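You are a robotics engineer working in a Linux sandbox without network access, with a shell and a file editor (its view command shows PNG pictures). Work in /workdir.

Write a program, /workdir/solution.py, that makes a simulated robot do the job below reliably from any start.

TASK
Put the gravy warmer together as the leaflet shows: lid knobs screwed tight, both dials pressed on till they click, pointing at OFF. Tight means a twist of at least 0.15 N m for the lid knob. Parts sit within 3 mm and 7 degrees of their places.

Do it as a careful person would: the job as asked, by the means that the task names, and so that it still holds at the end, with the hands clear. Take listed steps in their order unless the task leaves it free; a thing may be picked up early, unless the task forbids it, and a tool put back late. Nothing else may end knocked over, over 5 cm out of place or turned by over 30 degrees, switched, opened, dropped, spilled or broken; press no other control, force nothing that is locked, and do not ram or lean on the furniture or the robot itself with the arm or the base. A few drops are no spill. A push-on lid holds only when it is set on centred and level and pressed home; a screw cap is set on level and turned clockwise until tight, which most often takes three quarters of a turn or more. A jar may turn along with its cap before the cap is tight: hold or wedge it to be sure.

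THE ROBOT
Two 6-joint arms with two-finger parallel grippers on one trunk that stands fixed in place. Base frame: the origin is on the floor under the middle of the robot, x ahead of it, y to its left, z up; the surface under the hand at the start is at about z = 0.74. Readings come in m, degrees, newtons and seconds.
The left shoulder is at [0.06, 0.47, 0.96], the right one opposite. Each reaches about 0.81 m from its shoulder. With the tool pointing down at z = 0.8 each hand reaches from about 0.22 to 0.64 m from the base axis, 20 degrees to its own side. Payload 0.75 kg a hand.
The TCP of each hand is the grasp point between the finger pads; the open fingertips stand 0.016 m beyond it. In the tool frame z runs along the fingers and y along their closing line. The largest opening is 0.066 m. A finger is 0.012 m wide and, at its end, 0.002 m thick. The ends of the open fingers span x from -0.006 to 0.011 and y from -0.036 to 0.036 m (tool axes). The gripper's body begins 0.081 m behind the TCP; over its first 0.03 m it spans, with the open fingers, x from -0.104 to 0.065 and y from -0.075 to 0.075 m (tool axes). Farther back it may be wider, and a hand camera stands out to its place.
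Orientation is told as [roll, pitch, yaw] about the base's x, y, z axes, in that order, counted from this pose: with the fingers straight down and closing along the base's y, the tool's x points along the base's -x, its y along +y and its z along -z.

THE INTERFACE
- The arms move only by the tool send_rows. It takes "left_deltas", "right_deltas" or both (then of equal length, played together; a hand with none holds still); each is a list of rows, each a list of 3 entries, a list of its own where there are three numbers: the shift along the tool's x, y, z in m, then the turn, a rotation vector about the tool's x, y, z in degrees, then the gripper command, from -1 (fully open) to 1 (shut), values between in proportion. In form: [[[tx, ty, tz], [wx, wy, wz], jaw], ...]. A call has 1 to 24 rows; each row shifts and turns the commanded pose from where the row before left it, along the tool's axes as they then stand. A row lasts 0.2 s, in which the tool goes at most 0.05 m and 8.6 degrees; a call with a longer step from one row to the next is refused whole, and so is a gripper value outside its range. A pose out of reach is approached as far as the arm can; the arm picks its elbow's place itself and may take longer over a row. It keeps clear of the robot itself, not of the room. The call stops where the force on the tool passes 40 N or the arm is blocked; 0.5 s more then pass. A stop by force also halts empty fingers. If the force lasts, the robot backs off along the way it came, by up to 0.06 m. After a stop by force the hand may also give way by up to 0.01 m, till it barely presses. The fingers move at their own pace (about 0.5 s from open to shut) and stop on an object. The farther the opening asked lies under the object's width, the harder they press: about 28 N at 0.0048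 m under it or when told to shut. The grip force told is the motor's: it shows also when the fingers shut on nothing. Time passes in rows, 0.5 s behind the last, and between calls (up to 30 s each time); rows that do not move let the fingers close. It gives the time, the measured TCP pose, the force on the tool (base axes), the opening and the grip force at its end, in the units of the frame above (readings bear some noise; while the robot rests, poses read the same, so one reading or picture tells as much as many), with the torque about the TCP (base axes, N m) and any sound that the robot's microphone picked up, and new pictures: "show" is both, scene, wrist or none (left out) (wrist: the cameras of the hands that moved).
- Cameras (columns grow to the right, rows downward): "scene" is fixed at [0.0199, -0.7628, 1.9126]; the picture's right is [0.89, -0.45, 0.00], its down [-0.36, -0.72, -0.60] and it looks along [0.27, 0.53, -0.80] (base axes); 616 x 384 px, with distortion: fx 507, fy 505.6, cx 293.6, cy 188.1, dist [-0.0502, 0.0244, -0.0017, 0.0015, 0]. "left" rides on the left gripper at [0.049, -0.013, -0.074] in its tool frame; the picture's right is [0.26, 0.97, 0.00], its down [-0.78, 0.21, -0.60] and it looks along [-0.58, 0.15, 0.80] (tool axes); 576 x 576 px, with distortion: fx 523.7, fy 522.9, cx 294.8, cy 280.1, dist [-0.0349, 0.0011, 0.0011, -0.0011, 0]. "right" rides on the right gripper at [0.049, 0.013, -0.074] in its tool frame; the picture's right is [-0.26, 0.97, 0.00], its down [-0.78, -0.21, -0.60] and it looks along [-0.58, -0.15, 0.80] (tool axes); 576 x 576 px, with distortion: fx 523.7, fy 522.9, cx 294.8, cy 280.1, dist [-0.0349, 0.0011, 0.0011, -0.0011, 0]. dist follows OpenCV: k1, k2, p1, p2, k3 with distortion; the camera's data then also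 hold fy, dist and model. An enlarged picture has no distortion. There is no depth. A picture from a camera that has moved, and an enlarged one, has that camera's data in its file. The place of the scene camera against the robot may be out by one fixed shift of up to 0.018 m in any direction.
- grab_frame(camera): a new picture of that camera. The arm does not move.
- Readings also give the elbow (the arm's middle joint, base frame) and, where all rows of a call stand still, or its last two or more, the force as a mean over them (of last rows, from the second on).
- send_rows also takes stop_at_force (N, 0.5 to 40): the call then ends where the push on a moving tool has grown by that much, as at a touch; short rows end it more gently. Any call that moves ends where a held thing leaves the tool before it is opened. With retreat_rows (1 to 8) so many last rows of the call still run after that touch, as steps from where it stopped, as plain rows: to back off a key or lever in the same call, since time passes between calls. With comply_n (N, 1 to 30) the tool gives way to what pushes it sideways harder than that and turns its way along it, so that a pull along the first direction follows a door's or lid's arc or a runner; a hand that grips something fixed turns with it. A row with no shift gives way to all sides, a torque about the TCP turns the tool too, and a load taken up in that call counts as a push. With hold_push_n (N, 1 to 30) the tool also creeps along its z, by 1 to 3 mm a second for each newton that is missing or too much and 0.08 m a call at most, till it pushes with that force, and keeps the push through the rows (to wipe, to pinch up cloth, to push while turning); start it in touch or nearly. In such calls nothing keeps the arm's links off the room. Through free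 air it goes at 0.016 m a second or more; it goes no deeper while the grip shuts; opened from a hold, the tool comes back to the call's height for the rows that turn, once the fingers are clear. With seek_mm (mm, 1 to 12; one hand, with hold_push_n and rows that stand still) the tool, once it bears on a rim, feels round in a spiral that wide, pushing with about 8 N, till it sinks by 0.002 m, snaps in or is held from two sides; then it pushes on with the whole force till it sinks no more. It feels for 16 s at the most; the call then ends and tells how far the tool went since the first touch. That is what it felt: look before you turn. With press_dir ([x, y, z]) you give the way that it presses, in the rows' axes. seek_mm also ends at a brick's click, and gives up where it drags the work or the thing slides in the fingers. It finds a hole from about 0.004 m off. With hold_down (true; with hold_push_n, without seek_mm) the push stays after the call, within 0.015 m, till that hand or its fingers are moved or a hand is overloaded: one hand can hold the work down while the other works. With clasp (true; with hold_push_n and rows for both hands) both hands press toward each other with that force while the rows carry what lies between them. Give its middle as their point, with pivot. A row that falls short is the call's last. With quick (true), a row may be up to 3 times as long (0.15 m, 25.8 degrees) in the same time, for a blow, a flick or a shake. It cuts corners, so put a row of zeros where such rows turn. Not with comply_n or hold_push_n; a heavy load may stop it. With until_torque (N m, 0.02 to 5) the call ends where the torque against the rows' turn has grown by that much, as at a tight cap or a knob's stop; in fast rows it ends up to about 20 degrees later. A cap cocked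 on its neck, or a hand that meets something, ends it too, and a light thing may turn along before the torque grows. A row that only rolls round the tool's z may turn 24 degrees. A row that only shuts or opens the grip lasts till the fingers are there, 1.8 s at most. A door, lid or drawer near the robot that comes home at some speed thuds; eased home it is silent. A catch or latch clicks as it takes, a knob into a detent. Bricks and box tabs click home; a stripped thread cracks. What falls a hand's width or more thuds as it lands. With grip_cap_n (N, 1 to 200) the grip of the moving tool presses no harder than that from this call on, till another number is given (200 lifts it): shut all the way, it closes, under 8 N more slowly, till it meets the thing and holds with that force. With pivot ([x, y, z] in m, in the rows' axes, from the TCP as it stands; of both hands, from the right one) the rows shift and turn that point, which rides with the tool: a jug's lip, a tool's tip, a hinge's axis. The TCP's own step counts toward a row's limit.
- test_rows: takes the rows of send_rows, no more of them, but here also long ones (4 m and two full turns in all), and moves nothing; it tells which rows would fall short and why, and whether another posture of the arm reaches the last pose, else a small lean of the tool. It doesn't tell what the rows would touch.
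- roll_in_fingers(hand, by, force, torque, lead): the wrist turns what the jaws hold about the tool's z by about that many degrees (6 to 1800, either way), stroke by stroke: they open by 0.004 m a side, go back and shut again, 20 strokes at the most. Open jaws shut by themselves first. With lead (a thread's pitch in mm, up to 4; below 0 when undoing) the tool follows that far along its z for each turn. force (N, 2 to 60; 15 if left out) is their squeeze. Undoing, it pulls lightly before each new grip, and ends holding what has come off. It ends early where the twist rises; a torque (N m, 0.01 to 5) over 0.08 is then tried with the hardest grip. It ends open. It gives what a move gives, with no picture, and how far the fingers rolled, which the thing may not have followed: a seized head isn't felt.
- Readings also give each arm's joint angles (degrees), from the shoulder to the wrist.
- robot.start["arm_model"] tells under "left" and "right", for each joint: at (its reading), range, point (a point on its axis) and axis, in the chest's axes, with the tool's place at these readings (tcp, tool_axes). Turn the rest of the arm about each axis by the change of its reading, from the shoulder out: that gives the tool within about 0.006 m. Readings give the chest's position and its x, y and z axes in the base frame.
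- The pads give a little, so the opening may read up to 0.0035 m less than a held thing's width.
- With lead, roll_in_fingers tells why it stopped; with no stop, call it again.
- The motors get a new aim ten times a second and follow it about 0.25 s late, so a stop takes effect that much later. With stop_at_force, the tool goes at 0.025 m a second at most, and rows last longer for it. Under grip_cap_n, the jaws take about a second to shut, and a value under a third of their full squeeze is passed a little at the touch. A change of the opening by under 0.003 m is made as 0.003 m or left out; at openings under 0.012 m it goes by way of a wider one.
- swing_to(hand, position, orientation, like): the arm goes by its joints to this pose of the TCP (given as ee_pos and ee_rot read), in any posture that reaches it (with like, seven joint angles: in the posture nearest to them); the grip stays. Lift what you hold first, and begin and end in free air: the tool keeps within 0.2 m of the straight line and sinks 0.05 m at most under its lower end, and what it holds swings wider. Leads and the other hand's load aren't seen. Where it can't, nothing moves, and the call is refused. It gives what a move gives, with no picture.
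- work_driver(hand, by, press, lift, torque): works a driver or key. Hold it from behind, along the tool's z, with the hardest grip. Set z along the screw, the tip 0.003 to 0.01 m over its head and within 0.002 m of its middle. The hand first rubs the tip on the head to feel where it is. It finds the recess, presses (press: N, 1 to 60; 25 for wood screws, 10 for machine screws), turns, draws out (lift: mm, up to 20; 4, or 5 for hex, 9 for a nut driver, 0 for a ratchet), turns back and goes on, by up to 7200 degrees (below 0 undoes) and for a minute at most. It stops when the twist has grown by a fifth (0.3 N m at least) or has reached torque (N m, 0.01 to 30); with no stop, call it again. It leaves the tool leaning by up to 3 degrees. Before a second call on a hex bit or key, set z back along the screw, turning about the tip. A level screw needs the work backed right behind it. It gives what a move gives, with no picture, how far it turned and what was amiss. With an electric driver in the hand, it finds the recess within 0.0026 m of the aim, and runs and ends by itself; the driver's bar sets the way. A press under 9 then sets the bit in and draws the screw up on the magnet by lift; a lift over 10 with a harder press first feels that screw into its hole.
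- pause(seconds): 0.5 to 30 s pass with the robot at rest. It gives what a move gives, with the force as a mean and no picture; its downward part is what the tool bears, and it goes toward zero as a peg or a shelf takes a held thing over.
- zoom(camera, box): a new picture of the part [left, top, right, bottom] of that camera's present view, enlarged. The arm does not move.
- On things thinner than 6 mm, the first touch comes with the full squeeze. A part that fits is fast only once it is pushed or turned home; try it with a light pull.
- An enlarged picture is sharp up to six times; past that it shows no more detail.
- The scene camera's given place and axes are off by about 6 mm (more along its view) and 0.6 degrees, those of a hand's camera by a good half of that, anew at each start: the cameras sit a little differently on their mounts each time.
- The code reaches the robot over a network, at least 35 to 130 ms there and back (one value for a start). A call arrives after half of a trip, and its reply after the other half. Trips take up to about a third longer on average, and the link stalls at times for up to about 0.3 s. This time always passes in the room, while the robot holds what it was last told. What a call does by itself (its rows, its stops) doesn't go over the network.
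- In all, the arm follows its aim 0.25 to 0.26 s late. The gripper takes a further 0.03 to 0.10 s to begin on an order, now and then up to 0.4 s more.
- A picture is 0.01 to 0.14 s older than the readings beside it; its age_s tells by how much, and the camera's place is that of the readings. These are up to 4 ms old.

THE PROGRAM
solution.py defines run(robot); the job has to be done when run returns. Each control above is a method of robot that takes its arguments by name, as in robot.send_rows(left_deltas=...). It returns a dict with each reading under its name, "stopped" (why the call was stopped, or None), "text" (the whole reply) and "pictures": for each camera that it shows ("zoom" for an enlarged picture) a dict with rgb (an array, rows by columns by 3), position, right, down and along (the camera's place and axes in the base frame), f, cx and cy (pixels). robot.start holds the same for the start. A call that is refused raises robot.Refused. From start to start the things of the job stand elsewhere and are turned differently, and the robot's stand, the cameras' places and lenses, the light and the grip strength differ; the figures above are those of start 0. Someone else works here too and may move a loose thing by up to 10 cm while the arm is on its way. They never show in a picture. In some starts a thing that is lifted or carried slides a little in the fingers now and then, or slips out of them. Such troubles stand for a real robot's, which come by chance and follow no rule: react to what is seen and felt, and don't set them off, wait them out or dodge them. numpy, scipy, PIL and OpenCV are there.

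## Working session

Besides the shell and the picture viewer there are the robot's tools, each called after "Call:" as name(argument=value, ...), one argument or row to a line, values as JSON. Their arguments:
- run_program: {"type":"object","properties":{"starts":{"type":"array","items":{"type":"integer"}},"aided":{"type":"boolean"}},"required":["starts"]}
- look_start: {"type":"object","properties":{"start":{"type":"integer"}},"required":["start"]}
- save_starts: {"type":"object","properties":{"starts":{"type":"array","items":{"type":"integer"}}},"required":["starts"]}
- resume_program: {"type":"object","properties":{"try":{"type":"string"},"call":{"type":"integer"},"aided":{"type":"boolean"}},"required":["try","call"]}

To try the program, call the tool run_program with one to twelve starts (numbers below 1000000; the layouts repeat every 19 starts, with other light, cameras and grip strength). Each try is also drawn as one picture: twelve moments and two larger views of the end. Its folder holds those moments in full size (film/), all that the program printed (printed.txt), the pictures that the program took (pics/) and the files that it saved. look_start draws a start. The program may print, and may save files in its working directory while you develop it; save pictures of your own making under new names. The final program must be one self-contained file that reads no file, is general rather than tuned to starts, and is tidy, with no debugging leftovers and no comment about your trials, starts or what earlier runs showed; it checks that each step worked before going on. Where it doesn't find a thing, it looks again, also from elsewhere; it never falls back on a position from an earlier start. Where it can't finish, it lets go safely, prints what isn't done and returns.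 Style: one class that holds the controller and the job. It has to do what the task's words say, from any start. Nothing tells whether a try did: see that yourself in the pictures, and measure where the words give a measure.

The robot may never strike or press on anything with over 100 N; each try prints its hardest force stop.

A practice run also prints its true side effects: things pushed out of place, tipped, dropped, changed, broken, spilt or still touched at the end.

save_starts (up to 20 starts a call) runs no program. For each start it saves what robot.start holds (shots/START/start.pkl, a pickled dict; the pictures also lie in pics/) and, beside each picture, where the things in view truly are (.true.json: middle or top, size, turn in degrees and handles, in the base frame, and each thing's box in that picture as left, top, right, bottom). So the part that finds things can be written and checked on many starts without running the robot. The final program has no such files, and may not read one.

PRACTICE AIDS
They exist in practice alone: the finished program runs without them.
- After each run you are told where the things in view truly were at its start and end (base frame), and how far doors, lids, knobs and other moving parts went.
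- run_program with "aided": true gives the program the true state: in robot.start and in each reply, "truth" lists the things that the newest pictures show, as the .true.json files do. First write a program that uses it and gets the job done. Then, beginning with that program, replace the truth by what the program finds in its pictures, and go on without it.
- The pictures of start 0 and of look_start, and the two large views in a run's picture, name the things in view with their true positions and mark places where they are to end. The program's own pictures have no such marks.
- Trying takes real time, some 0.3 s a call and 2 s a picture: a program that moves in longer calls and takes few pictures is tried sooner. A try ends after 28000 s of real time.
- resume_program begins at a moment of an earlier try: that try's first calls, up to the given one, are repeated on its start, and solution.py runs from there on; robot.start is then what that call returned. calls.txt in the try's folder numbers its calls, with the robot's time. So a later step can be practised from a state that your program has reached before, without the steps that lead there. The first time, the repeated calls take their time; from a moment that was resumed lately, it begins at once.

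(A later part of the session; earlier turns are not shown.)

```bash
cd /workdir && cat src/b_vision.py
```

```text
# ---------------------------------------------------------------- pictures and edge models
# An edge model is an array with one row for each sample: a point, then the edge's direction there.

FRAME = 576
DIRECTIONS = 12


def polyline(corners, spacing):
    rows = []
    for a, b in zip(np.asarray(corners[:-1], float), np.asarray(corners[1:], float)):
        count = max(1, round(norm(b - a) / spacing))
        shares = (np.arange(count)[:, None] + 0.5) / count
        rows.append(np.c_[a + shares * (b - a), np.tile(unit(b - a), (count, 1))])
    return np.vstack(rows)


def circle(radius, z, count):
    a = (np.arange(count) + 0.5) * 2 * np.pi / count
    return np.c_[radius * np.cos(a), radius * np.sin(a), np.full(count, z), -np.sin(a), np.cos(a), np.zeros(count)]


def moved(pose, edges):
    return np.c_[apply(pose, edges[:, :3]), edges[:, 3:] @ pose[:3, :3].T]


def to_pixels(view, local):
    return local[..., :2] / np.maximum(local[..., 2:], 3.0) * view.focal + view.centre


def project(view, points):
    return to_pixels(view, apply(inverse(view.pose), points))


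def on_plane(view, pixels, point, normal=UP):
    """Where the rays through pixels meet a plane."""
    rays = np.insert((np.asarray(pixels, float) - view.centre) / view.focal, 2, 1.0, axis=-1) @ view.pose[:3, :3].T
    eye = view.pose[:3, 3]
    return eye + rays * ((point - eye) @ normal / (rays @ normal))[..., None]


def sample(image, pixels):
    pixels = np.asarray(pixels, np.float32)
    grid = pixels if pixels.ndim == 3 else pixels[None]
    values = cv2.remap(image, grid, None, cv2.INTER_LINEAR)
    return values if pixels.ndim == 3 else values[0]


def hull_mask(view, points):
    mask = np.zeros(view.rgb.shape[:2], np.uint8)
    cv2.fillConvexPoly(mask, cv2.convexHull(np.clip(project(view, points), -2e4, 2e4).round().astype(np.int32)), 1)
    return mask


def prepare_edges(view):
    """Adds the colour gradients and, for each edge direction, the distance to the nearest such edge."""
    smooth = cv2.GaussianBlur(np.sqrt(view.rgb.astype(np.float32) + 4), (0, 0), 1.1)
    dx, dy = cv2.Sobel(smooth, -1, 1, 0) / 8, cv2.Sobel(smooth, -1, 0, 1) / 8
    xx, yy, xy = (dx * dx).sum(2), (dy * dy).sum(2), (dx * dy).sum(2)
    strength = np.sqrt(np.hypot(xx - yy, 2 * xy))
    normal = np.arctan2(2 * xy, xx - yy) / 2
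    view.gradient = np.dstack([xx - yy, 2 * xy]) * view.clear[..., None]
    view.faint = max(0.045, 3.0 * np.percentile(strength[::3, ::3], 35))
    grid = np.dstack(np.meshgrid(*map(np.arange, strength.shape[::-1])))
    step = np.dstack([np.cos(normal), np.sin(normal)])
    ridge = (strength >= sample(strength, grid + step)) & (strength >= sample(strength, grid - step))
    flank = np.minimum(sample(strength, grid + 3 * step), sample(strength, grid - 3 * step))
    ridge &= (strength - flank > view.faint) & (view.clear > 0)
    count, labels, stats, _ = cv2.connectedComponentsWithStats(ridge.astype(np.uint8))
    ridge &= stats[labels, cv2.CC_STAT_AREA] >= 7
    bins = normal * DIRECTIONS / np.pi
    view.ridge = ridge
    view.distance = np.array([cv2.distanceTransform(
        (~(ridge & (abs((bins - k + DIRECTIONS / 2) % DIRECTIONS - DIRECTIONS / 2) < 1.3))).astype(np.uint8),
        cv2.DIST_L2, 3).clip(0, 999) for k in range(DIRECTIONS)])
    return view


def seen_edges(view, pose, edges):
    """Of a posed edge model: the samples in clear view, their pixels, normals and pixel shifts per twist."""
    local = inverse(view.pose) @ pose
    points = apply(local, edges[:, :3])
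    pixels = to_pixels(view, points)
    along = unit(to_pixels(view, points + 0.01 * edges[:, 3:] @ local[:3, :3].T) - pixels)
    moves = np.concatenate([np.radians(np.cross(np.eye(3)[:, None], edges[None, :, :3])),
                            np.repeat(np.eye(3)[:, None], len(edges), axis=1)]) @ local[:3, :3].T
    slopes = (to_pixels(view, points + 0.01 * moves) - pixels) * 100
    clear = (sample(view.clear, pixels) > 0) & (points[:, 2] > 10)
    return Record(pixels=pixels, normals=along[:, ::-1] * [-1, 1], slopes=slopes, clear=clear)


def search_pose(view, model, pose, spread, rng, tries=2500):
    """Coarse to fine random search for the pose at which a model lies on the picture's edges.

    model(eye) gives the edges seen from a point of its own frame; spread is the covariance of the twist.
    """
    edges = model(apply(inverse(pose), view.pose[:3, 3]))
    seen = seen_edges(view, pose, edges)
    if seen.clear.sum() < 12:
        return pose
    across = np.einsum('kni,ni->nk', seen.slopes, seen.normals)[seen.clear]
    effect, prior = across.T @ across / len(across), np.linalg.inv(spread)
    extent = np.sqrt(np.trace(effect @ spread))
    near = np.flatnonzero((abs(seen.pixels - FRAME / 2) < FRAME / 2 + extent).all(1))
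    near = near[::max(1, round(len(near) / 140))]
    points = edges[near, :3].astype(np.float32)
    bins = np.round(np.arctan2(*seen.normals[near].T[::-1]) * DIRECTIONS / np.pi).astype(int) % DIRECTIONS
    local = (inverse(view.pose) @ pose).astype(np.float32)
    best, step, blur = np.zeros((1, 6)), spread * 1.5, max(2.0, 0.55 * extent)
    while True:
        noise = rng.standard_normal((tries, 6)) @ np.linalg.cholesky(step).T
        twists = np.r_[best, best[rng.integers(len(best), size=tries)] + noise]
        turns = local[:3, :3] @ Rotation.from_rotvec(np.radians(twists[:, :3])).as_matrix().astype(np.float32)
        cloud = points @ turns.transpose(0, 2, 1) + apply(local, twists[:, None, 3:].astype(np.float32))
        u, v = np.clip(to_pixels(view, cloud) + 0.5, 0, FRAME - 1).astype(np.int32).transpose(2, 0, 1)
        close = np.where(view.clear[v, u] > 0, np.maximum(0, 1 - view.distance[bins, v, u] / (1.6 * blur)), 0.25)
        score = close.sum(1) / max(12, seen.clear[near].sum()) - 0.004 * np.einsum('ni,ij,nj->n', twists, prior, twists)
        best = twists[np.argsort(-score)[:24]]
        if blur < 1.3:
            return pose @ twist(best[0])
        step, blur, tries = np.linalg.inv(prior + effect * 9 / blur ** 2), blur * 0.66, 700


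def edge_offsets(view, seen, reach):
    """For each sample, the offset along its normal to the nearest edge of its direction (nan where there is none)."""
    steps = np.arange(-reach - 1, reach + 1.1, 0.5)
    gradient = sample(view.gradient, seen.pixels[:, None] + steps[:, None] * seen.normals[:, None])
    nx, ny = seen.normals.T[..., None]
    strength = np.sqrt(np.maximum(0, gradient[..., 0] * (nx * nx - ny * ny) + gradient[..., 1] * 2 * nx * ny))
    square = strength ** 2 > 0.7 * norm(gradient, axis=2)
    strength = ndimage.gaussian_filter1d(strength, 0.8, axis=1)
    before, here, after = strength[:, :-2], strength[:, 1:-1], strength[:, 2:]
    peak = (here > before) & (here >= after) & (here > view.faint * 1.2) & square[:, 1:-1] & seen.clear[:, None]
    offsets = steps[1:-1] + 0.25 * (after - before) / np.maximum(2 * here - before - after, 1e-9)
    pick = np.where(peak, abs(offsets) - 0.3 * np.log(here + 1e-9), np.inf).argmin(1)
    rows = np.arange(len(pick))
    return np.where(peak[rows, pick], offsets[rows, pick], np.nan), here[rows, pick] / view.faint


def refine_pose(view, model, pose, expected, spread):
    """Least squares on the edges of a view, with a prior.

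    The match is the share of samples that lie on an edge; it is less where those of one direction all fail to.
    """
    prior = np.linalg.inv(spread)
    for reach in (3.0, 3.0, 2.0, 2.0, 1.5):
        seen = seen_edges(view, pose, model(apply(inverse(pose), view.pose[:3, 3])))
        offsets, strength = edge_offsets(view, seen, reach)
        found, hit = ~np.isnan(offsets), abs(offsets) < 1.0
        across, offsets = np.einsum('kni,ni->nk', seen.slopes, seen.normals)[found], offsets[found]
        trust = np.minimum(1, strength[found] / 4) / (1 + (2.5 * offsets / reach) ** 2) ** 2
        trust *= 160 / max(40, trust.sum())
        weight = prior + across.T @ (across * trust[:, None])
        pull = prior @ untwist(inverse(pose) @ expected) + across.T @ (trust * offsets)
        pose = pose @ twist(np.linalg.solve(weight, pull))
    share, facing = hit.sum() / max(seen.clear.sum(), 30), (circle(1, 0, 12)[:, :2] @ seen.normals.T) ** 4
    worst = ((facing @ hit + 3 * share) / (facing @ seen.clear + 3)).min()
    return Record(pose=pose, spread=np.linalg.inv(weight), match=min(share, 2 * worst), hits=hit.sum(),
                  count=seen.clear.sum())


def fit_pose(view, model, expected, spread, rng, rounds=1):
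    fits = [refine_pose(view, model, search_pose(view, model, expected, spread, rng), expected, spread)
            for _ in range(rounds)]
    return max(fits, key=lambda fit: fit.hits)


def variances(*deviations):
    return np.diag(np.square(np.array(deviations, float)))


def overhead(view, image, z, low, high, cell):
    """An image of the view, redrawn as the level plane z seen from above; also the cells' places."""
    places = np.dstack(np.meshgrid(np.arange(low[0], high[0], cell), np.arange(low[1], high[1], cell), [z]))
    return sample(image, project(view, places)), places


def rectangles(value, weight, places, half, step):
    """Poses of rectangles that are lower in value than their surround, on a weighted map from above; best first."""
    cell, found = places[0, 1, 0] - places[0, 0, 0], []
    layers = np.dstack([value * weight, weight]).astype(np.float32)
    size, (a, b) = value.shape[::-1], np.round(half[:2] / cell).astype(int)
    for yaw in range(0, 180, step):
        warp = cv2.getRotationMatrix2D((size[0] / 2, size[1] / 2), yaw, 1)
        turned, score = cv2.warpAffine(layers, warp, size), 0
        for axis, reach, strip in ((1, a, (3, 2 * b - 5)), (0, b, (2 * a - 5, 3))):
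            strips = cv2.blur(turned, strip)
            strips[..., 0] /= np.maximum(strips[..., 1], 1e-3)
            for side in (1, -1):
                outer, inner = (np.roll(strips, side * (reach + extra), axis) for extra in (2, -2))
                contrast = (outer - inner)[..., 0] * np.minimum(outer, inner)[..., 1]
                score = score + np.sqrt(np.maximum(0, contrast))
        _, best, _, at = cv2.minMaxLoc(score)
        column, row = cv2.invertAffineTransform(warp) @ np.r_[at, 1]
        found.append((best, shift(*places[0, 0] + [column * cell, row * cell, 0]) @ turn(z=yaw)))
    return [pose for _, pose in sorted(found, key=lambda item: -item[0])]


# ---------------------------------------------------------------- solids

def box_gap(pose, half, points):
    """How far points are from a box; negative inside."""
    beyond = abs(apply(inverse(pose), points)) - half
    return norm(np.maximum(beyond, 0), axis=-1) + np.minimum(beyond.max(-1), 0)


def lathe(*profile):
    """A body of revolution about z from its (radius, height) outline, given from the bottom's middle outward."""
    profile = np.array(profile, float)
    radius, height = profile.max(0)
    solid = np.zeros((int(height * 5) + 3, int(radius * 5) + 3), np.uint8)
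    cv2.fillPoly(solid, [np.round(profile * 5 + [0, 1]).astype(np.int32)], 1)
    gaps = (ndimage.distance_transform_edt(1 - solid) - ndimage.distance_transform_edt(solid)) / 5
    return Record(profile=profile, radius=radius, height=height, middle=UP * height / 2, gaps=gaps,
                  size=np.hypot(2 * radius, height), normals=unit(np.diff(profile, axis=0))[:, ::-1] * [1, -1])


def lathe_gap(shape, points):
    """Roughly how far points in a body's own frame are from it; negative inside."""
    out, up = np.hypot(points[..., 0], points[..., 1]) * 5, points[..., 2] * 5 + 1
    column, row = np.minimum(out, shape.gaps.shape[1] - 1), np.clip(up, 0, len(shape.gaps) - 1)
    near, beyond = shape.gaps[(row + 0.5).astype(int), (column + 0.5).astype(int)], np.hypot(out - column, up - row) / 5
    return np.where(beyond > 0, np.hypot(near, beyond), near)


def cage(shape, pose, margin=0.0):
    """Points on the body, or that far round it."""
    rings = [circle(r + margin, z + np.sign(z - shape.height / 2) * margin, 12) for r, z in shape.profile]
    return apply(pose, np.vstack(rings)[:, :3])


def screened(shape, points, eye):
    """Which points the body hides from the eye, all in its own frame."""
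    rays = unit(eye - points)
    start = np.maximum(0, ((shape.middle - points) * rays).sum(1) - shape.size / 2)
    steps = start[:, None] + np.linspace(0.06, 1, 60) ** 2 * shape.size
    return (lathe_gap(shape, points[:, None] + steps[..., None] * rays[:, None]) < -0.3).any(1)


def outline(shape, eye):
    """The edge model of a body of revolution: its creases and contours as the eye sees them."""
    rows, spacing = [], shape.radius / 12
    for k, ((r, z), (r_next, z_next), (out, up)) in enumerate(zip(shape.profile, shape.profile[1:], shape.normals)):
        if r > 0:
            ring = circle(r, z, int(max(20, 2 * np.pi * r / spacing)))
            facing = shape.normals[[k - 1, k]] @ [ring[:, :2] @ eye[:2] / r - r, np.full(len(ring), eye[2] - z)]
            rows.append(ring[(facing[0] * facing[1] < 0) | (shape.normals[k - 1] @ shape.normals[k] < 0.88)])
        cosine = (r + up * (z - eye[2]) / out) / (norm(eye[:2]) + 1e-9) if out > 0.05 else 2
        if abs(cosine) < 1:
            line = polyline([[r, 0, z], [r_next, 0, z_next]], min(spacing, 0.4 * r + 0.1))
            rows += [moved(turn(z=heading(eye) + side * np.degrees(np.arccos(cosine))), line) for side in (1, -1)]
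    edges = np.vstack(rows)
    return edges[~screened(shape, edges[:, :3], eye)]
```

```bash
cd /workdir && cat src/c_things.py
```

```text
# ---------------------------------------------------------------- the things of the job

TABLE, BOARD, DECK = 740.0, 752.0, 822.0        # heights of the table, a board and the warmer's top
CLUTTER = 800.0                                 # height assumed for anything else that lies on the table
WORK_AREA = (170, -700), (820, 700)
WARMER_HALF = np.array([150.0, 97.5, 41.0])
BOARD_HALF = np.array([150.0, 110.0, 6.0])
LEAFLET_HALF = np.array([96.5, 210.0, 132.5])
PLATE_HALF = np.array([34.85, 24.85, 0.0])

# Places on the warmer's top for the red and the cream crock's side. OFF lies toward +y of a dial.
SIDES = ('red', 'cream')
WELLS = [np.array([x, 22.9, 0.0]) for x in (-75.0, 75.0)]
SHAFTS = [np.array([x, -71.0, 0.0]) for x in (-75.0, 75.0)]
PLATES = [np.array([x, -69.0, 0.0]) for x in (-75.0, 75.0)]
WELL_RADIUS = 56.4
CORNERS = np.array([[-1, -1, 0], [1, -1, 0], [1, 1, 0], [-1, 1, 0], [-1, -1, 0]])
WARMER_EDGES = np.vstack([polyline(plate + CORNERS * PLATE_HALF, 2.0) for plate in PLATES]
                         + [moved(shift(*well), circle(WELL_RADIUS, 0, 70)) for well in WELLS])

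# The kinds of part in the leaflet's order. base: what it is set on; seat: its foot's height above the warmer's top when
# it is let go; sinks: how much lower it ends; entry: how far above the seat it first meets its base; grip: radius and
# height at which the fingers take it; width: of what they then hold; match: the share of its edges that has to show.
KINDS = {
    'dial': Record(base=None, seat=2.0, sinks=1.5, entry=9, grip=(0, 12), width=29.5, weight=0, match=0.62, shape=lathe(
        (0, 13), (3.2, 13), (3.2, 1), (4.2, 0), (16, 0), (15, 16), (13.5, 17.5), (0, 17.5))),
    'crock': Record(base=None, seat=-49.0, sinks=3, entry=53, grip=(52, 56), width=10.0, weight=3, match=0.36, shape=lathe(
        (0, 0), (52.7, 0), (54, 64.7), (60.5, 64.7), (61.2, 74.6), (60.3, 76), (56.9, 76), (55.5, 67.1), (49.4, 67.1),
        (48.1, 8.4), (44.1, 4.3), (0, 4.3))),
    'lid': Record(base='crock', seat=16.0, sinks=0, entry=11, grip=(0, 19.5), width=17.0, weight=1, match=0.5, shape=lathe(
        (0, 10), (50, 2), (50, 0), (52.8, 0), (54, 6.1), (49.8, 7.3), (49.7, 7.1), (9, 13.5), (9, 22), (8, 23), (3, 23),
        (3, 40.4), (2, 41.4), (0, 41.4))),
    'collar': Record(base='lid', seat=38.5, sinks=0, entry=19, grip=(0, 7.5), width=26.5, weight=0, match=0.62, shape=lathe(
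        (3.5, 1), (4.6, 0), (14, 0), (14, 8), (12, 10), (3.5, 10), (3.5, 1))),
    'knob': Record(base='collar', seat=52.5, sinks=4, entry=5, grip=(0, 18.5), width=32.3, weight=0, match=0.55, shape=lathe(
        (0, 9), (3.2, 9), (3.2, 1), (4.2, 0), (11, 0), (11, 8), (17, 12), (17, 22), (14, 25), (0, 26))),
}
TIGHT = 0.17            # N m beyond the arm's own friction
CROCK_ROLL = 17.0       # the fingers' slant at which a crock hangs level by its wall
REGRASP = 5.0           # the cost of setting a part down on its way
LEANS = np.arange(-45, 56, 5)
SPINS = np.array([turn(z=spin) for spin in range(0, 360, 10)])
SLACK = 28.0            # how much wider than a part the fingers open for it

# Where the hands look from, as azimuth, radius, lean and height.
WARMER_LOOKOUTS = ((-46, 380, 3, 1130), (-60, 380, 0, 1120), (-30, 400, 5, 1120), (-53, 300, 5, 1150), (-38, 330, 0, 1150))
TABLE_LOOKOUTS = ((-50, 200, -20, 1100), (-30, 280, -10, 1140), (-26, 440, 0, 1140), (-2, 400, -10, 1100),
                  (6, 240, -20, 1100))


def holds(kind):
    """The ways to hold a part, as its pose in the tool frame, and what each costs for a poor view of its seat."""
    radius, height = KINDS[kind].grip
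    ways = list(product(sorted({-radius, radius}), LEANS))
    tools = [shift(0, aside, height + abs(lean) / 45) @ turn(x=-np.sign(aside) * CROCK_ROLL) @ hand_pose(0, lean)
             @ shift(-FINGERTIPS[0], 0, -12) for aside, lean in ways]
    return np.linalg.inv(tools), np.array([0.4 * ((lean - 15) / 40) ** 2 for _, lean in ways])


def middle_of(part):
    return apply(part.pose, KINDS[part.kind].shape.middle)


def leeway(pose, point, lean, sideways, height):
    """The covariance of a round thing's twist if it may lean about one of its points, and that point may stray."""
    def strayed(v):
        return untwist(inverse(pose) @ shift(*v[3:]) @ pose @ shift(*point) @ turn(*v[:3]) @ shift(*-point))

    slopes = jacobian(strayed, np.zeros(6))
    return slopes @ variances(lean, lean, 0.01, sideways, sideways, height) @ slopes.T


def rest_poses(kind, view, spot, ground):
    """The poses, with their leeway, in which a part seen toward a spot may lie on the ground; upright comes first."""
    shape = KINDS[kind].shape
    leans = ((0, 1), (33, 6), (90, 8), (180, 1)) if shape.radius < 30 else ((0, 1), (13, 5))
    for lean, count in leans:
        for azimuth in np.arange(count) * 360 / count:
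            pose = turn(z=azimuth) @ turn(y=lean) @ shift(*-shape.middle)
            level = UP * (ground - cage(shape, pose)[:, 2].min())
            pose = shift(*on_plane(view, project(view, spot), level)) @ pose
            yield pose, leeway(pose, shape.middle, 1.5 if count == 1 else min(12, lean / 2), 3 + shape.radius / 7, 7)


def colour_logs(rgb):
    return np.moveaxis(np.log(rgb.astype(np.float32) + 6), -1, 0)


def redness(rgb):
    red, green, blue = colour_logs(rgb)
    return red - green - 0.6 * np.maximum(0, green - blue)


def wood_colours(view):
    """Three layers: a tint that is high on wood however it is lit, a hue that is lower on a board, the clear view."""
    red, green, blue = colour_logs(cv2.GaussianBlur(view.rgb.astype(np.float32), (0, 0), 1.2))
    tint = np.maximum(0, red - blue - 2.5 * np.maximum(0, red - 2 * green + blue))
    return np.dstack([tint, (red - green) / np.maximum(red - blue, 0.1), view.clear])


def odd_spots(view, radius, z, least):
    """Places at this height where a patch of that radius stands out from the wood round it, clearest first."""
    flat, places = overhead(view, wood_colours(view), z, *WORK_AREA, radius / 5)
    tint, _, clear = cv2.GaussianBlur(flat, (0, 0), 1.3).transpose(2, 0, 1)
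    steps = np.round(circle(7.3, 0, 12)[:, :2]).astype(int)
    ring = np.sort([np.roll(np.where(clear > 0.9, tint, 0), step, (0, 1)) for step in steps], axis=0)
    inner = cv2.dilate(tint, cv2.getStructuringElement(cv2.MORPH_ELLIPSE, (5, 5)))
    score = cv2.GaussianBlur(np.maximum(0, ring[:8] - inner).mean(0) * (clear > 0.99), (0, 0), 1.0)
    peaks = (score > least) & (score == cv2.dilate(score, np.ones((11, 11))))
    return places[peaks][np.argsort(-score[peaks])]


def dark_plates(view):
    """Poses at which the plane of the warmer's top shows a dark rectangle of a dial plate's size, best first."""
    image = np.dstack([np.log(view.rgb.mean(2) + 10), view.clear]).astype(np.float32)
    flat, places = overhead(view, image, DECK, (140, -320), (820, 360), 2.0)
    return rectangles(flat[..., 0], flat[..., 1], places, PLATE_HALF, 6)[:3]


def pointer_turn(view, pose):
    """The angle from a dial's y axis to its red pointer, or None if it does not show in full."""
    angles, radii = np.arange(-180, 180, 0.5), np.arange(5, 12.1, 0.5)
    rays = np.c_[-np.sin(np.radians(angles)), np.cos(np.radians(angles)), 0 * angles]
    pixels = project(view, apply(pose, rays[:, None] * radii[:, None] + [0, 0, 17.85]))
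    red, clear = redness(sample(view.rgb, pixels)), sample(view.clear, pixels) > 0
    red = (red - np.median(red)) * clear
    profile = ndimage.gaussian_filter1d(red.mean(1), 8, mode='wrap')
    off = wrap(angles - angles[profile.argmax()])[:, None]
    aside = np.radians(abs(off)) * radii
    bar = (red > 0.5 * profile.max()) & (aside < 4)
    width = np.radians(bar.sum(0) / 2) * radii
    whole = (width > 2.3) & (width < 5.5) & (clear | (aside > 3)).all(0)
    if profile.max() < 0.25 or whole.sum() < 5:
        return None
    return angles[profile.argmax()] + np.median((bar * off).sum(0)[whole] / bar.sum(0)[whole])


def map_table(views, known):
    """Finds the boards, the leaflet's stand, the table's extent and other clutter; known(points) tells what is none."""
    cell, corner = 4.0, np.array([-200.0, -840.0])
    flats, (places, *_) = zip(*[overhead(view, wood_colours(view), TABLE + 8, corner, corner + 1680, cell)
                                for view in views])
    tints, hues, clear = np.moveaxis(np.array(flats), -1, 0)
    tints, seen = tints * (clear > 0.99), (clear > 0.99).any(0)
    tint = tints.max(0)
    wooden = tints > 0.55 * np.percentile(tint[seen], 85)
    hue = (hues * wooden).sum(0) / np.maximum(1, wooden.sum(0))
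    wood = ndimage.binary_opening(wooden.any(0), iterations=3)
    labels = ndimage.label(wood)[0]
    areas, table = np.bincount(labels[wood]), np.zeros(wood.shape, np.uint8)
    cv2.fillConvexPoly(table, cv2.convexHull(np.argwhere(areas[labels.T] > areas.max() / 6)), 1)
    boards = [rectangles(hue, wood * (side * places[..., 1] > 0), places, BOARD_HALF, 2)[0] for side in (1, -1)]
    leaflet = rectangles(tint, table * ~known(places), places, LEAFLET_HALF, 3)[0]
    leaflet = leaflet @ turn(z=180 * (leaflet[0, 0] < 0)) @ shift(-LEAFLET_HALF[0]) @ turn(y=12)
    boxes = [(board @ shift(z=-2), BOARD_HALF) for board in boards]
    boxes.append((leaflet @ shift(*LEAFLET_HALF * [1, 0, 1]), LEAFLET_HALF))
    clutter = ndimage.binary_opening(table & seen & ~wood & ~known(places), iterations=7)
    return Record(boxes=boxes, cell=cell, corner=corner, clutter=ndimage.distance_transform_edt(~clutter) * cell,
                  inland=ndimage.distance_transform_edt(table) * cell)


def read_map(table, layer, points):
    cells = np.clip((points[..., :2] - table.corner) / table.cell + 0.5, 0, len(layer) - 1).astype(int)
    return layer[cells[..., 1], cells[..., 0]]
```

```bash
cd /workdir && cat src/d_motion.py src/e_looking.py
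```

```text
# ---------------------------------------------------------------- controller and job

class Setback(Exception):
    """A step did not work out; the job looks again and retries it."""


class WarmerAssembly:
    """Drives both arms and assembles the warmer."""

    def __init__(self, robot):
        self.robot = robot
        self.rng = np.random.default_rng(0)
        self.arms = [self.new_arm('left', 1, 0), self.new_arm('right', -1, 12)]
        # Estimated together: for each arm six joint offsets and the camera's seat, then the warmer's place and yaw.
        self.state = np.r_[np.zeros(24), 0, 0, DECK, 0]
        self.doubt = variances(*[0.8, 0.6, 0.8, 2, 1.5, 2.5, 0.3, 0.3, 0.3, 3, 3, 3.5] * 2, 1, 1, 0.3, 1)
        # A part's pose is None while it is missing; its station is the side of the warmer that it has been given to.
        self.parts = [Record(kind=kind, index=index, pose=None, station=None, pointer_seen=False, fast=False)
                      for kind in KINDS for index in (0, 1)]
        self.table = None
        self.sounds = []
        self.read(robot.start)

    def new_arm(self, name, side, index):
        start = self.robot.start
        model, picture = start['arm_model'][name], start['pictures'][name]
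        arm = Record(name=name, side=side, offsets=slice(index, index + 6), seat=slice(index + 6, index + 12),
                     shoulder=np.round((np.array(model['point'][1]) + start['chest position']) * 1000),
                     signs=np.array([-side, 1, 1, -side, 1, -side]),
                     lens=Record(focal=picture['f'], centre=np.array([picture['cx'], picture['cy']])),
                     jaw=-1.0, command=None, bias=np.zeros(6), load=None, hold=None, parked=True)
        camera = shift(*picture['position'] * 1000)
        camera[:3, :3] = np.c_[picture['right'], picture['down'], picture['along']]
        arm.mount = twist(untwist(inverse(forward(arm, np.delete(model['at'], 2) * arm.signs)) @ camera))
        return arm

    # ------------------------------------------------------------ readings and true poses

    def read(self, reply):
        for arm in self.arms:
            q = np.delete(reply[arm.name + '_joint angles'], 2) * arm.signs
            point = forward(arm, q)[:3, 3]
            slopes = motion_per_joint(arm, q, point)[3:]
            miss = np.array(reply[arm.name + '_ee_pos']) * 1000 - point
            arm.q = q + slopes.T @ np.linalg.solve(slopes @ slopes.T + 8 * np.eye(3), miss)
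            arm.width = reply[arm.name + '_width'] * 1000
            arm.force, arm.torque = np.array(reply[arm.name + '_wrist_force']), np.array(reply[arm.name + '_torque'])
            if arm.load:
                arm.load.pose = self.tool(arm) @ arm.hold
        self.sounds.append(str(reply.get('heard')))
        return reply

    def tool(self, arm):
        return forward(arm, arm.q + self.state[arm.offsets])

    def camera_mount(self, arm, state=None):
        return arm.mount @ twist((self.state if state is None else state)[arm.seat])

    def warmer(self, state=None):
        x, y, z, yaw = (self.state if state is None else state)[24:]
        return shift(x, y, z) @ turn(z=yaw)

    def readings_for(self, arm, poses):
        """The joint readings at which the tool truly has these poses."""
        return joints_for(arm, np.asarray(poses)) - self.state[arm.offsets]

    def revise(self, state):
        """Takes over a new estimate; what lies on the warmer goes along with it."""
        for part in self.lying():
            if self.on_warmer(part.pose):
                part.pose = self.warmer(state) @ inverse(self.warmer()) @ part.pose
        self.state = state

    # ------------------------------------------------------------ room to move

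    def lying(self, but=None):
        """The parts whose place is known and that are in no hand."""
        return [part for part in self.parts
                if part.pose is not None and part is not but and all(part is not arm.load for arm in self.arms)]

    def on_warmer(self, pose):
        return (abs((inverse(self.warmer()) @ pose)[:2, 3]) < WARMER_HALF[:2]).all() and pose[2, 3] > BOARD + 12

    def boxes(self):
        return [(self.warmer() @ shift(z=-WARMER_HALF[2]), WARMER_HALF)] + (self.table.boxes if self.table else [])

    def gaps(self, points, parts):
        """How far points are from the table, from each fixed thing on it and from each of some parts."""
        gaps = [points[..., 2] - TABLE] + [box_gap(pose, half, points) for pose, half in self.boxes()]
        for well in apply(self.warmer(), WELLS):
            inward = WELL_RADIUS + 16 - norm((points - well)[..., :2], axis=-1)
            gaps[1] = np.maximum(gaps[1], np.minimum(inward, points[..., 2] - well[2] + 10))
        if self.table:
            aside = read_map(self.table, self.table.clutter, points)
            gaps.append(np.hypot(aside, np.maximum(0, points[..., 2] - CLUTTER)))
        return np.array(gaps + [lathe_gap(KINDS[p.kind].shape, apply(inverse(p.pose), points)) for p in parts])

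    def crowding(self, arm, tools, points, margins, parts):
        """For each tool pose, the cost of its points and the forearm coming nearer to things than their margins."""
        q = np.radians(joints_for(arm, tools)).T
        along = np.c_[np.sin(q[1] + q[2]) * np.cos(q[0]), np.sin(q[1] + q[2]) * np.sin(q[0]), np.cos(q[1] + q[2])]
        forearm = apply_each(tools, -HAND * UP[None]) - np.arange(0, 200, 60)[:, None] * along[:, None] - 45 * UP
        margins = np.r_[np.broadcast_to(margins, len(points)), np.full(4, 20.0)]
        room = (self.gaps(np.hstack([apply_each(tools, points), forearm]), parts) / margins).min(-1)
        return (10 * np.maximum(0, 1 - room) ** 2 + 0.5 * np.exp(-np.maximum(room, 0) / 1.5)).sum(0)

    def pose_costs(self, arm, tools, width, margin, parts):
        """How awkward each tool pose is, for the joints and for room; infinite where it cannot be reached."""
        costs, points = strain(self.readings_for(arm, tools)), hand_points(width)
        reached = np.isfinite(costs)
        if reached.any():
            margins = margin + np.minimum(12, 0.13 * (16 - points[:, 2]))
            costs[reached] += self.crowding(arm, tools[reached], points, margins, parts)
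        return costs

    # ------------------------------------------------------------ motion

    def take_over(self, arm):
        """Sets the arm's command outright to where it rests, so that the rows after it start from a known one."""
        arm.command = arm.q + friction_band(arm.q)[0]
        pose = forward(arm, arm.command)
        angles = Rotation.from_matrix((pose @ FINGERS_DOWN)[:3, :3]).as_euler('xyz', degrees=True)
        try:
            self.read(self.robot.swing_to(hand=arm.name, position=(pose[:3, 3] / 1000).tolist(),
                                          orientation=angles.tolist()))
        except self.robot.Refused:
            arm.command = arm.q

    def send(self, arm, commands):
        """Plays joint commands as rows."""
        rows, pose = [], forward(arm, arm.command)
        for q in commands:
            whole = untwist(inverse(pose) @ forward(arm, q))
            count = int(max(norm(whole[:3]) / 7.8, norm(whole[3:]) / 45.0)) + 1
            for between in np.linspace(arm.command, q, count + 1)[1:]:
                step = untwist(inverse(pose) @ forward(arm, between))
                rows.append([(step[3:] / 1000).tolist(), step[:3].tolist(), arm.jaw])
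                pose = forward(arm, between)
            arm.command = q
        for first in range(0, len(rows), 24):
            try:
                reply = self.read(self.robot.send_rows(**{arm.name + '_deltas': rows[first:first + 24]}))
                trouble = reply['stopped'] or 'out of reach' in reply['text'] and 'out of reach'
            except self.robot.Refused as refusal:
                trouble = refusal
            if trouble:
                self.take_over(arm)
                raise Setback(f'the {arm.name} arm was stopped: {trouble}')

    def follow(self, arm, path, push=0.0):
        """Leads the joints along a path of readings, each command ahead by that joint's friction.

        push is the force with which the fingertips are to bear down meanwhile; a held part's weight is allowed for.
        """
        commands, sense, start = [], None, path[0] if push else arm.q
        push -= KINDS[arm.load.kind].weight if arm.load else 0
        for before, q in zip([start] + list(path), path):
            levers = motion_per_joint(arm, q, apply(forward(arm, q), FINGERTIPS))[5]
            lead = -push * np.degrees(levers) / 1000 / JOINT_STIFFNESS
            middle, half = friction_band(q)
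            sense = np.where(abs(q - before) > 0.01, np.sign(q - before), np.tanh(3 * lead) if sense is None else sense)
            if not commands:
                commands.append(before + middle + arm.bias + 0.8 * (lead + sense * half))
            commands.append(q + middle + arm.bias + lead + sense * half)
        self.send(arm, commands)

    def glide(self, arm, pose, pace=12.0, push=0.0):
        """Moves the tool along a straight line, as far as the joints allow; pace is the longest step of a row."""
        start, first = self.tool(arm), arm.q
        whole = untwist(inverse(start) @ pose)
        shares = eased(max(norm(whole[3:]), 5 * norm(whole[:3])) / pace)
        path = self.readings_for(arm, [blend(start, pose, share) for share in shares]).clip(JOINT_LOW, JOINT_HIGH)
        if abs(np.diff(np.r_[[first], path], axis=0)).max() > 30:
            raise Setback(f'the {arm.name} arm cannot go straight there')
        self.follow(arm, path, push)
        if not push:
            steady = (abs(arm.q - first) > 1.0) & (abs(path[-1] - path[len(path) // 2]) > 0.3)
            arm.bias += np.where(steady, [0.2, 0.6, 0.4, 0.2, 0.3, 0.2], 0) * np.clip(path[-1] - arm.q, -0.5, 0.5)

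    def settle(self, arm, pose, point=FINGERTIPS, within=(1.0, 1.5), tries=6):
        """Nudges single joints until a point of the tool is near enough its place: (sideways, in height)."""
        goal, boost, last = apply(pose, point), np.zeros(6), np.zeros(6)
        weights = np.r_[np.full(3, 0.5), 1 / within[0], 1 / within[0], 1 / within[1]]
        for attempt in range(tries + 1):
            tool = self.tool(arm)
            miss = np.r_[untwist(pose @ inverse(tool))[:3], goal - apply(tool, point)]
            if attempt == tries or norm(miss[3:5]) < within[0] and abs(miss[5]) < within[1] and norm(miss[:3]) < 2.0:
                return norm(miss[3:])
            slopes = motion_per_joint(arm, arm.q + self.state[arm.offsets], goal)
            lead = (KINDS[arm.load.kind].weight if arm.load else 0) * np.degrees(slopes[5]) / 1000 / JOINT_STIFFNESS
            slopes, choices = slopes * weights[:, None], []
            for free in ([0, 4], [0], [4], [1], [0, 1], [1, 4], [0, 1, 4], [0, 3, 4, 5], [0, 1, 3, 4, 5], range(6)):
                step, some = np.zeros(6), slopes[:, free]
                step[free] = np.linalg.solve(some.T @ some + 0.05 * np.eye(len(free)), some.T @ (miss * weights))
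                fuss = (step != 0) @ [0.1, 0.2, 0.6, 0.1, 0.1, 0.05]
                choices.append((norm(slopes @ step - miss * weights) ** 2 + fuss, step))
            step = min(choices, key=lambda choice: choice[0])[1]
            sense, before = np.sign(step), arm.q
            boost = np.where(sense == last, boost, 0)
            middle, half = friction_band(arm.q)
            self.send(arm, [arm.q + step + middle + arm.bias + lead + sense * (0.9 * half + boost)])
            stuck = sense * (arm.q - before) < 0.4 * abs(step)
            boost, last = np.where(stuck, boost + [0.05, 0.12, 0.12, 0.12, 0.1, 0.12], boost / 2), sense

    def set_jaws(self, arm, width):
        """Opens or shuts the fingers while the joints rest without strain."""
        rest = arm.q + friction_band(arm.q)[0]
        self.send(arm, [rest])
        arm.jaw = float(np.clip(1 - 2 * width / OPENING, -1, 1))
        self.send(arm, [rest] * 2)

    def arch(self, arm, goal, top):
        """The corners of a way to some readings that first rises to a height, as far as the arm can."""
        ends = np.array([forward(arm, q) for q in (arm.q, goal)])
        ends[:, 2, 3] = np.maximum(ends[:, 2, 3], top)
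        return np.array([arm.q, *joints_for(arm, ends).clip(JOINT_LOW, JOINT_HIGH), goal])

    def travel(self, arm, pose):
        """Takes the tool to a pose by the lowest arch that keeps clear of everything, with the other arm parked."""
        for other in self.arms:
            if other is not arm:
                self.park(other)
        goal, points = self.readings_for(arm, pose).clip(JOINT_LOW, JOINT_HIGH), hand_points(arm.width)
        if arm.load:
            points = np.r_[points, cage(KINDS[arm.load.kind].shape, arm.hold)]
        choices, level = [], max(pose[2, 3], self.tool(arm)[2, 3])
        for rise in (-300, 0, 35, 70, 110, 160, 220):
            corners = self.arch(arm, goal, level + rise)
            path = np.vstack([np.linspace(a, b, int(1.5 * rows_between(arm, a, b)) + 2)[1:]
                              for a, b in zip(corners, corners[1:])])
            tools = np.array([forward(arm, q + self.state[arm.offsets]) for q in path])
            costs = self.crowding(arm, tools, points, 30.0, self.lying())
            choices.append((np.maximum(0, costs - 1.5).sum() + max(0, rise + 35) / 50, corners))
            if costs.max() < 1.5:
                break
        corners = min(choices, key=lambda choice: choice[0])[1]
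        slowness = 1 + 0.3 * KINDS[arm.load.kind].weight if arm.load else 1
        legs = [a + eased(slowness * rows_between(arm, a, b))[:, None] * (b - a)
                for a, b in zip(corners, corners[1:]) if abs(b - a).max() > 0.1]
        arm.bias, arm.parked = np.zeros(6), False
        for leg in legs:
            self.follow(arm, leg)

    def park(self, arm):
        if not arm.parked:
            self.travel(arm, hand_pose(0, 0, [330, arm.shoulder[1], 1050]))
            arm.parked = True

    def withdraw(self, arm):
        """Draws the fingers back and up from what they are round."""
        self.glide(arm, backed(self.tool(arm)))

    # ------------------------------------------------------------ looking

    def look(self, arm, point=None, radius=None):
        """A picture of the arm's camera, enlarged to so much round a point if one is given."""
        tool = self.tool(arm)
        view = Record(arm=arm, q=arm.q, width=arm.width, pose=tool @ self.camera_mount(arm), **vars(arm.lens))
        box = np.array([0, 0, FRAME, FRAME])
        if point is not None:
            half = np.clip(1.1 * view.focal * radius / norm(point - view.pose[:3, 3]), 56, FRAME / 2)
            middle = np.clip(project(view, point), half, FRAME - half)
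            box = np.r_[middle - half, middle + half]
        picture = self.robot.zoom(camera=arm.name, box=[int(round(b)) for b in box])['pictures']['zoom']
        view.rgb = np.ascontiguousarray(picture['rgb'])
        view.focal, view.centre = np.float32(picture['f']), np.float32([picture['cx'], picture['cy']])
        hidden = sum(hull_mask(view, apply(tool, finger_points(solid, side, arm.width)))
                     for solid in FINGER_SOLIDS for side in (1, -1))
        view.clear = cv2.erode((hidden == 0).astype(np.uint8), np.ones((11, 11)), borderValue=0)
        return prepare_edges(view)

    def face(self, arm, point, distance, aside=0.0, lean=0.0, but=None):
        """Brings the camera to a clear view of a point, about that far off, that far round it and with that lean."""
        ray = unit(np.r_[((294, 200) - arm.lens.centre) / arm.lens.focal, 1])
        ways = np.array(list(product(range(-75, 76, 15), range(-30, 41, 10), (1.0, 1.3, 1.7))))
        tools = np.array([hand_pose(heading(point - arm.shoulder) + azimuth, tip, point)
                          @ shift(*-apply(self.camera_mount(arm), ray * distance * scale)) for azimuth, tip, scale in ways])
        costs = self.pose_costs(arm, tools, arm.width, 35.0, self.lying())
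        costs += (((ways - [aside, lean, 1]) / [45, 25, 0.4]) ** 2).sum(1)
        eyes = (tools @ self.camera_mount(arm))[:, :3, 3]
        sights = point + np.linspace(30, distance, 20)[:, None] * unit(eyes - point)[:, None]
        costs += 6 * np.clip(1 - self.gaps(sights, self.lying(but))[1:].min((0, 2)) / 16, 0, 1)
        if costs.min() > 25:
            raise Setback(f'the {arm.name} camera has no view of {point.round()}')
        self.travel(arm, tools[costs.argmin()])

    def learn(self, predict, slack, view, model, least, rounds=1):
        """Fits a model whose pose in the camera follows from the state, and corrects the state by what is found.

        slack is the covariance of what the state cannot explain. Tells whether the model was there.
        """
        expected = predict(self.state)
        slopes = jacobian(lambda state: untwist(inverse(expected) @ predict(state)), self.state)
        spread = slopes @ self.doubt @ slopes.T + slack
        fit = fit_pose(view, model, view.pose @ expected, spread, self.rng, rounds)
        if fit.match < least or fit.hits < 50:
            return False
        gain = self.doubt @ slopes.T @ np.linalg.inv(spread)
        self.revise(self.state + gain @ untwist(inverse(view.pose @ expected) @ fit.pose))
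        self.doubt = self.doubt - gain @ (spread - fit.spread) @ gain.T
        return True

    def calibrate_camera(self, arm, views):
        """Finds how the camera sits on the hand from the open fingers, which stand still in all its pictures."""
        view = Record(**vars(views[0]))
        view.rgb, view.clear = np.mean([v.rgb for v in views], axis=0), np.pad(np.ones((FRAME - 8,) * 2, np.uint8), 4)
        edges = np.vstack([polyline(finger_points(FINGER_OUTLINE, side, view.width), 1.0) for side in (1, -1)])
        return self.learn(lambda state: inverse(self.camera_mount(arm, state)), variances(*[0.05] * 3, *[0.1] * 3),
                          prepare_edges(view), lambda eye: edges, 0.7, rounds=2)

    def unscreened(self, edges, pose, eye, but=None):
        """Those edges of a thing at a pose that no other part hides from the eye, which is given in its frame."""
        for part in self.parts:
            if part is not but and part.pose is not None and norm((part.pose - pose)[:3, 3]) < 220:
                local = inverse(part.pose) @ pose
                edges = edges[~screened(KINDS[part.kind].shape, apply(local, edges[:, :3]), apply(local, eye))]
        return edges

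    # ------------------------------------------------------------ the warmer

    def warmer_edges(self, eye):
        return self.unscreened(WARMER_EDGES, self.warmer(), eye)

    def sight_warmer(self, view, rounds=1):
        """Corrects the calibration and the warmer's place by its top; False if that is not where it should be."""
        arm = view.arm

        def camera(state):
            return forward(arm, view.q + state[arm.offsets]) @ self.camera_mount(arm, state)

        in_camera = inverse(camera(self.state)) @ self.warmer()
        wobble = jacobian(lambda v: untwist(inverse(in_camera) @ twist(v) @ in_camera), np.zeros(6))
        slack = wobble @ variances(0.15, 0.15, 0.2, 0.5, 0.5, 0.5) @ wobble.T
        found = self.learn(lambda state: inverse(camera(state)) @ self.warmer(state), slack, view, self.warmer_edges,
                           0.55, rounds)
        view.pose = camera(self.state)
        return found

    def spot_warmer(self, view):
        """Searches a whole picture for the warmer; tells whether it shows there beyond doubt."""
        for guess in dark_plates(view):
            fits = []
            for plate, pose in product(PLATES, (guess, guess @ turn(z=180))):
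                if not self.table or angle_between(pose[:3, 0], self.warmer()[:3, 0]) <= 90:
                    fit = fit_pose(view, lambda eye: moved(shift(*-plate), self.warmer_edges(eye + plate)), pose,
                                   variances(2.5, 2.5, 4, 8, 8, 10), self.rng, rounds=2)
                    fits.append((fit, apply(fit.pose, -plate)))
            (best, middle), (second, _) = sorted(fits, key=lambda item: -item[0].hits)[:2]
            if best.match > 0.6 and best.hits > max(120, second.hits + 35):
                middle = on_plane(view, project(view, middle), UP * DECK)
                self.revise(np.r_[self.state[:24], middle, heading(best.pose[:3, 0])])
                self.doubt[24:, 24:] += variances(15, 15, 0, 4)
                return self.sight_warmer(view, rounds=3)
        return False

    def stand_at(self, arm, azimuth, radius, lean, z):
        """Goes to a lookout, given from the arm's shoulder with the azimuth counted away from the other arm."""
        azimuth *= arm.side
        self.travel(arm, hand_pose(azimuth, lean, arm.shoulder * [1, 1, 0] + apply(turn(z=azimuth), [radius, 0, z])))

    def find_warmer(self, arms):
        for arm, lookout in product(arms, WARMER_LOOKOUTS):
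            self.stand_at(arm, *lookout)
            view = self.look(arm)
            if self.sight_warmer(view, rounds=3) or self.spot_warmer(view):
                return view
        raise Setback('the warmer is nowhere to be seen')

    def check_warmer(self, arm, point, distance, aside=0.0, lean=0.0):
        """Looks at a point of the warmer to see where it stands now, and searches for it if it has been moved."""
        for turned in (0, -35, 35):
            self.face(arm, apply(self.warmer(), point), distance, aside + turned, lean)
            view = self.look(arm)
            if self.sight_warmer(view, rounds=2):
                return view
            if not self.spot_warmer(view):
                self.find_warmer([arm])
        raise Setback('the warmer does not show from near by')

    # ------------------------------------------------------------ the parts

    def fit_part(self, view, kind, pose, spread, but=None, rounds=1):
        def model(eye):
            edges = outline(KINDS[kind].shape, eye)
            if self.on_warmer(pose):
                edges = edges[(apply(pose, edges[:, :3])[:, 2] > DECK) | (norm(edges[:, :2], axis=1) < 50)]
            return self.unscreened(edges, pose, eye, but) if but else edges

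        fit = fit_pose(view, model, pose, spread, self.rng, rounds)
        fit.kind, fit.good = kind, fit.match > KINDS[kind].match and fit.hits > 40
        return fit

    def adopt(self, part, view, pose):
        """Records a part's pose as seen in a view, a dial's with its pointer along y."""
        angle = pointer_turn(view, pose) if part.kind == 'dial' else None
        part.pose, part.pointer_seen = pose @ turn(z=angle or 0), angle is not None
        if view.arm.load is part:
            view.arm.hold = inverse(self.tool(view.arm)) @ part.pose

    def measure(self, arm, part, lean, stray, height=1.5):
        """Corrects a part's pose, which may be out by about so much, from where the camera is; False if it is gone."""
        kind = KINDS[part.kind]
        view = self.look(arm, middle_of(part), kind.shape.size / 2 + 2.5 * stray + 4)
        pivot = apply(inverse(arm.hold), FINGERTIPS) if arm.load is part else kind.shape.middle
        fit = self.fit_part(view, part.kind, part.pose, leeway(part.pose, pivot, lean, stray, height), part, rounds=2)
        if fit.good:
            self.adopt(part, view, fit.pose)
        return fit.good

    def identify(self, view, kinds, spot, ground):
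        """The best fit of a part of these kinds lying toward a spot, or None."""
        fits, tries = [], [[(kind, *way) for way in rest_poses(kind, view, spot, ground)] for kind in kinds]
        for ways in zip(*tries):
            fits += [fit for fit in (self.fit_part(view, *way) for way in ways) if fit.good]
            if any(fit.match > 1.3 * KINDS[fit.kind].match for fit in fits):
                break
        return max(fits, key=lambda fit: fit.hits * fit.match, default=None)

    def register(self, view, fit):
        """Decides which part has been found: one that was missing, or else the nearest of its kind, which was moved."""
        if fit.kind == 'crock':
            rim = project(view, apply(fit.pose, circle(57, 74, 60)[:, :3]))
            red = np.median(redness(sample(view.rgb, rim))[sample(view.clear, rim) > 0]) > 0.35
            parts = [part for part in self.parts if part.kind == 'crock' and (part.index == 0) == red]
        else:
            parts = [part for part in self.parts if part.kind == fit.kind]

        def unlikelihood(part):
            return 25 if part.pose is None else norm((part.pose - fit.pose)[:3, 3]) + 1000 * self.on_warmer(part.pose)

        part = min(parts, key=unlikelihood)
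        if unlikelihood(part) < 150:
            self.adopt(part, view, fit.pose)

    def notice(self, arm, keenness=1.0):
        """Takes a wide picture, and a close one of each spot on the wood that no known thing accounts for."""
        view = self.look(arm)
        for kinds, radius, z, least in ((('lid', 'crock'), 58, 780, 0.11), (('dial', 'collar', 'knob'), 15, 757, 0.22)):
            for spot in odd_spots(view, radius, z, least / keenness)[:10]:
                sight = spot + np.arange(-25, 400, 5)[:, None] * unit(view.pose[:3, 3] - spot)
                if self.gaps(sight[sight[:, 2] > BOARD + 5], self.lying()).min() > 4 and all(
                        norm(sight - middle_of(part), axis=1).min() > 15 for part in self.lying()):
                    close = self.look(arm, spot, 1.3 * radius + 20)
                    fit = self.identify(close, kinds, spot, (TABLE + BOARD) / 2)
                    if fit:
                        self.register(close, fit)
        return view

    def nearer_arm(self, point):
        return min(self.arms, key=lambda arm: norm(point - arm.shoulder))

    def search(self, part, near):
        """Looks for a missing part, first near a point and then all over the table."""
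        places = [near] + sorted((np.array([x, y, BOARD]) for x in (330, 490, 650) for y in np.linspace(-520, 520, 7)),
                                 key=lambda place: norm(place - near))
        for aside, place in product((0, 50, -50), places):
            arm = self.nearer_arm(place)
            self.face(arm, np.r_[place[:2], BOARD], 380, aside, -20)
            self.notice(arm, keenness=1.7)
            if part.pose is not None:
                return
        raise Setback(f'a {part.kind} is nowhere to be seen')

    def examine(self, arm, part):
        """Takes a close look at a part, from other sides too if need be; if it is gone, finds it again."""
        shape, last = KINDS[part.kind].shape, middle_of(part)
        for aside, lean in ((0, 0), (45, 10), (-45, 10)):
            self.face(arm, last, 170 + 2 * shape.radius, aside, lean, part)
            if self.measure(arm, part, 2.0, 3.0) or self.measure(arm, part, 9.0, 8.0, 7.0):
                return
            known, part.pose = part.pose, None
            self.notice(arm)
            if part.pose is not None:
                raise Setback(f'the {part.kind} is not where it was')
            part.pose = known
        part.pose = None
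        self.search(part, last)
        raise Setback(f'the {part.kind} is not where it was')

    def survey(self):
        """Calibrates each arm on the warmer, finds the parts and maps what else is on the table."""
        views = []
        for arm in self.arms:
            self.take_over(arm)
            arm.parked = False
            self.park(arm)
        for arm in self.arms:
            backdrops = []
            for lookout in WARMER_LOOKOUTS[2::-1] + WARMER_LOOKOUTS[3:]:
                self.stand_at(arm, *lookout)
                backdrops.append(self.look(arm))
                if len(backdrops) >= 3 and self.calibrate_camera(arm, backdrops):
                    break
            else:
                raise Setback(f'the {arm.name} camera does not show its fingers')
            self.find_warmer([arm])
            for distance, aside, lean in ((330, 45, 20), (220, 20, 30), (270, 0, 0), (220, -20, 30), (330, -45, 20)):
                view = self.check_warmer(arm, np.array([0, -35.0, 0]), distance, aside * arm.side, lean)
            views.append(view)
            for lookout in TABLE_LOOKOUTS:
                self.stand_at(arm, *lookout)
                views.append(self.notice(arm))
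        self.table = map_table(views, lambda points: self.gaps(points, self.lying())[1:].min(0) < 35)
```

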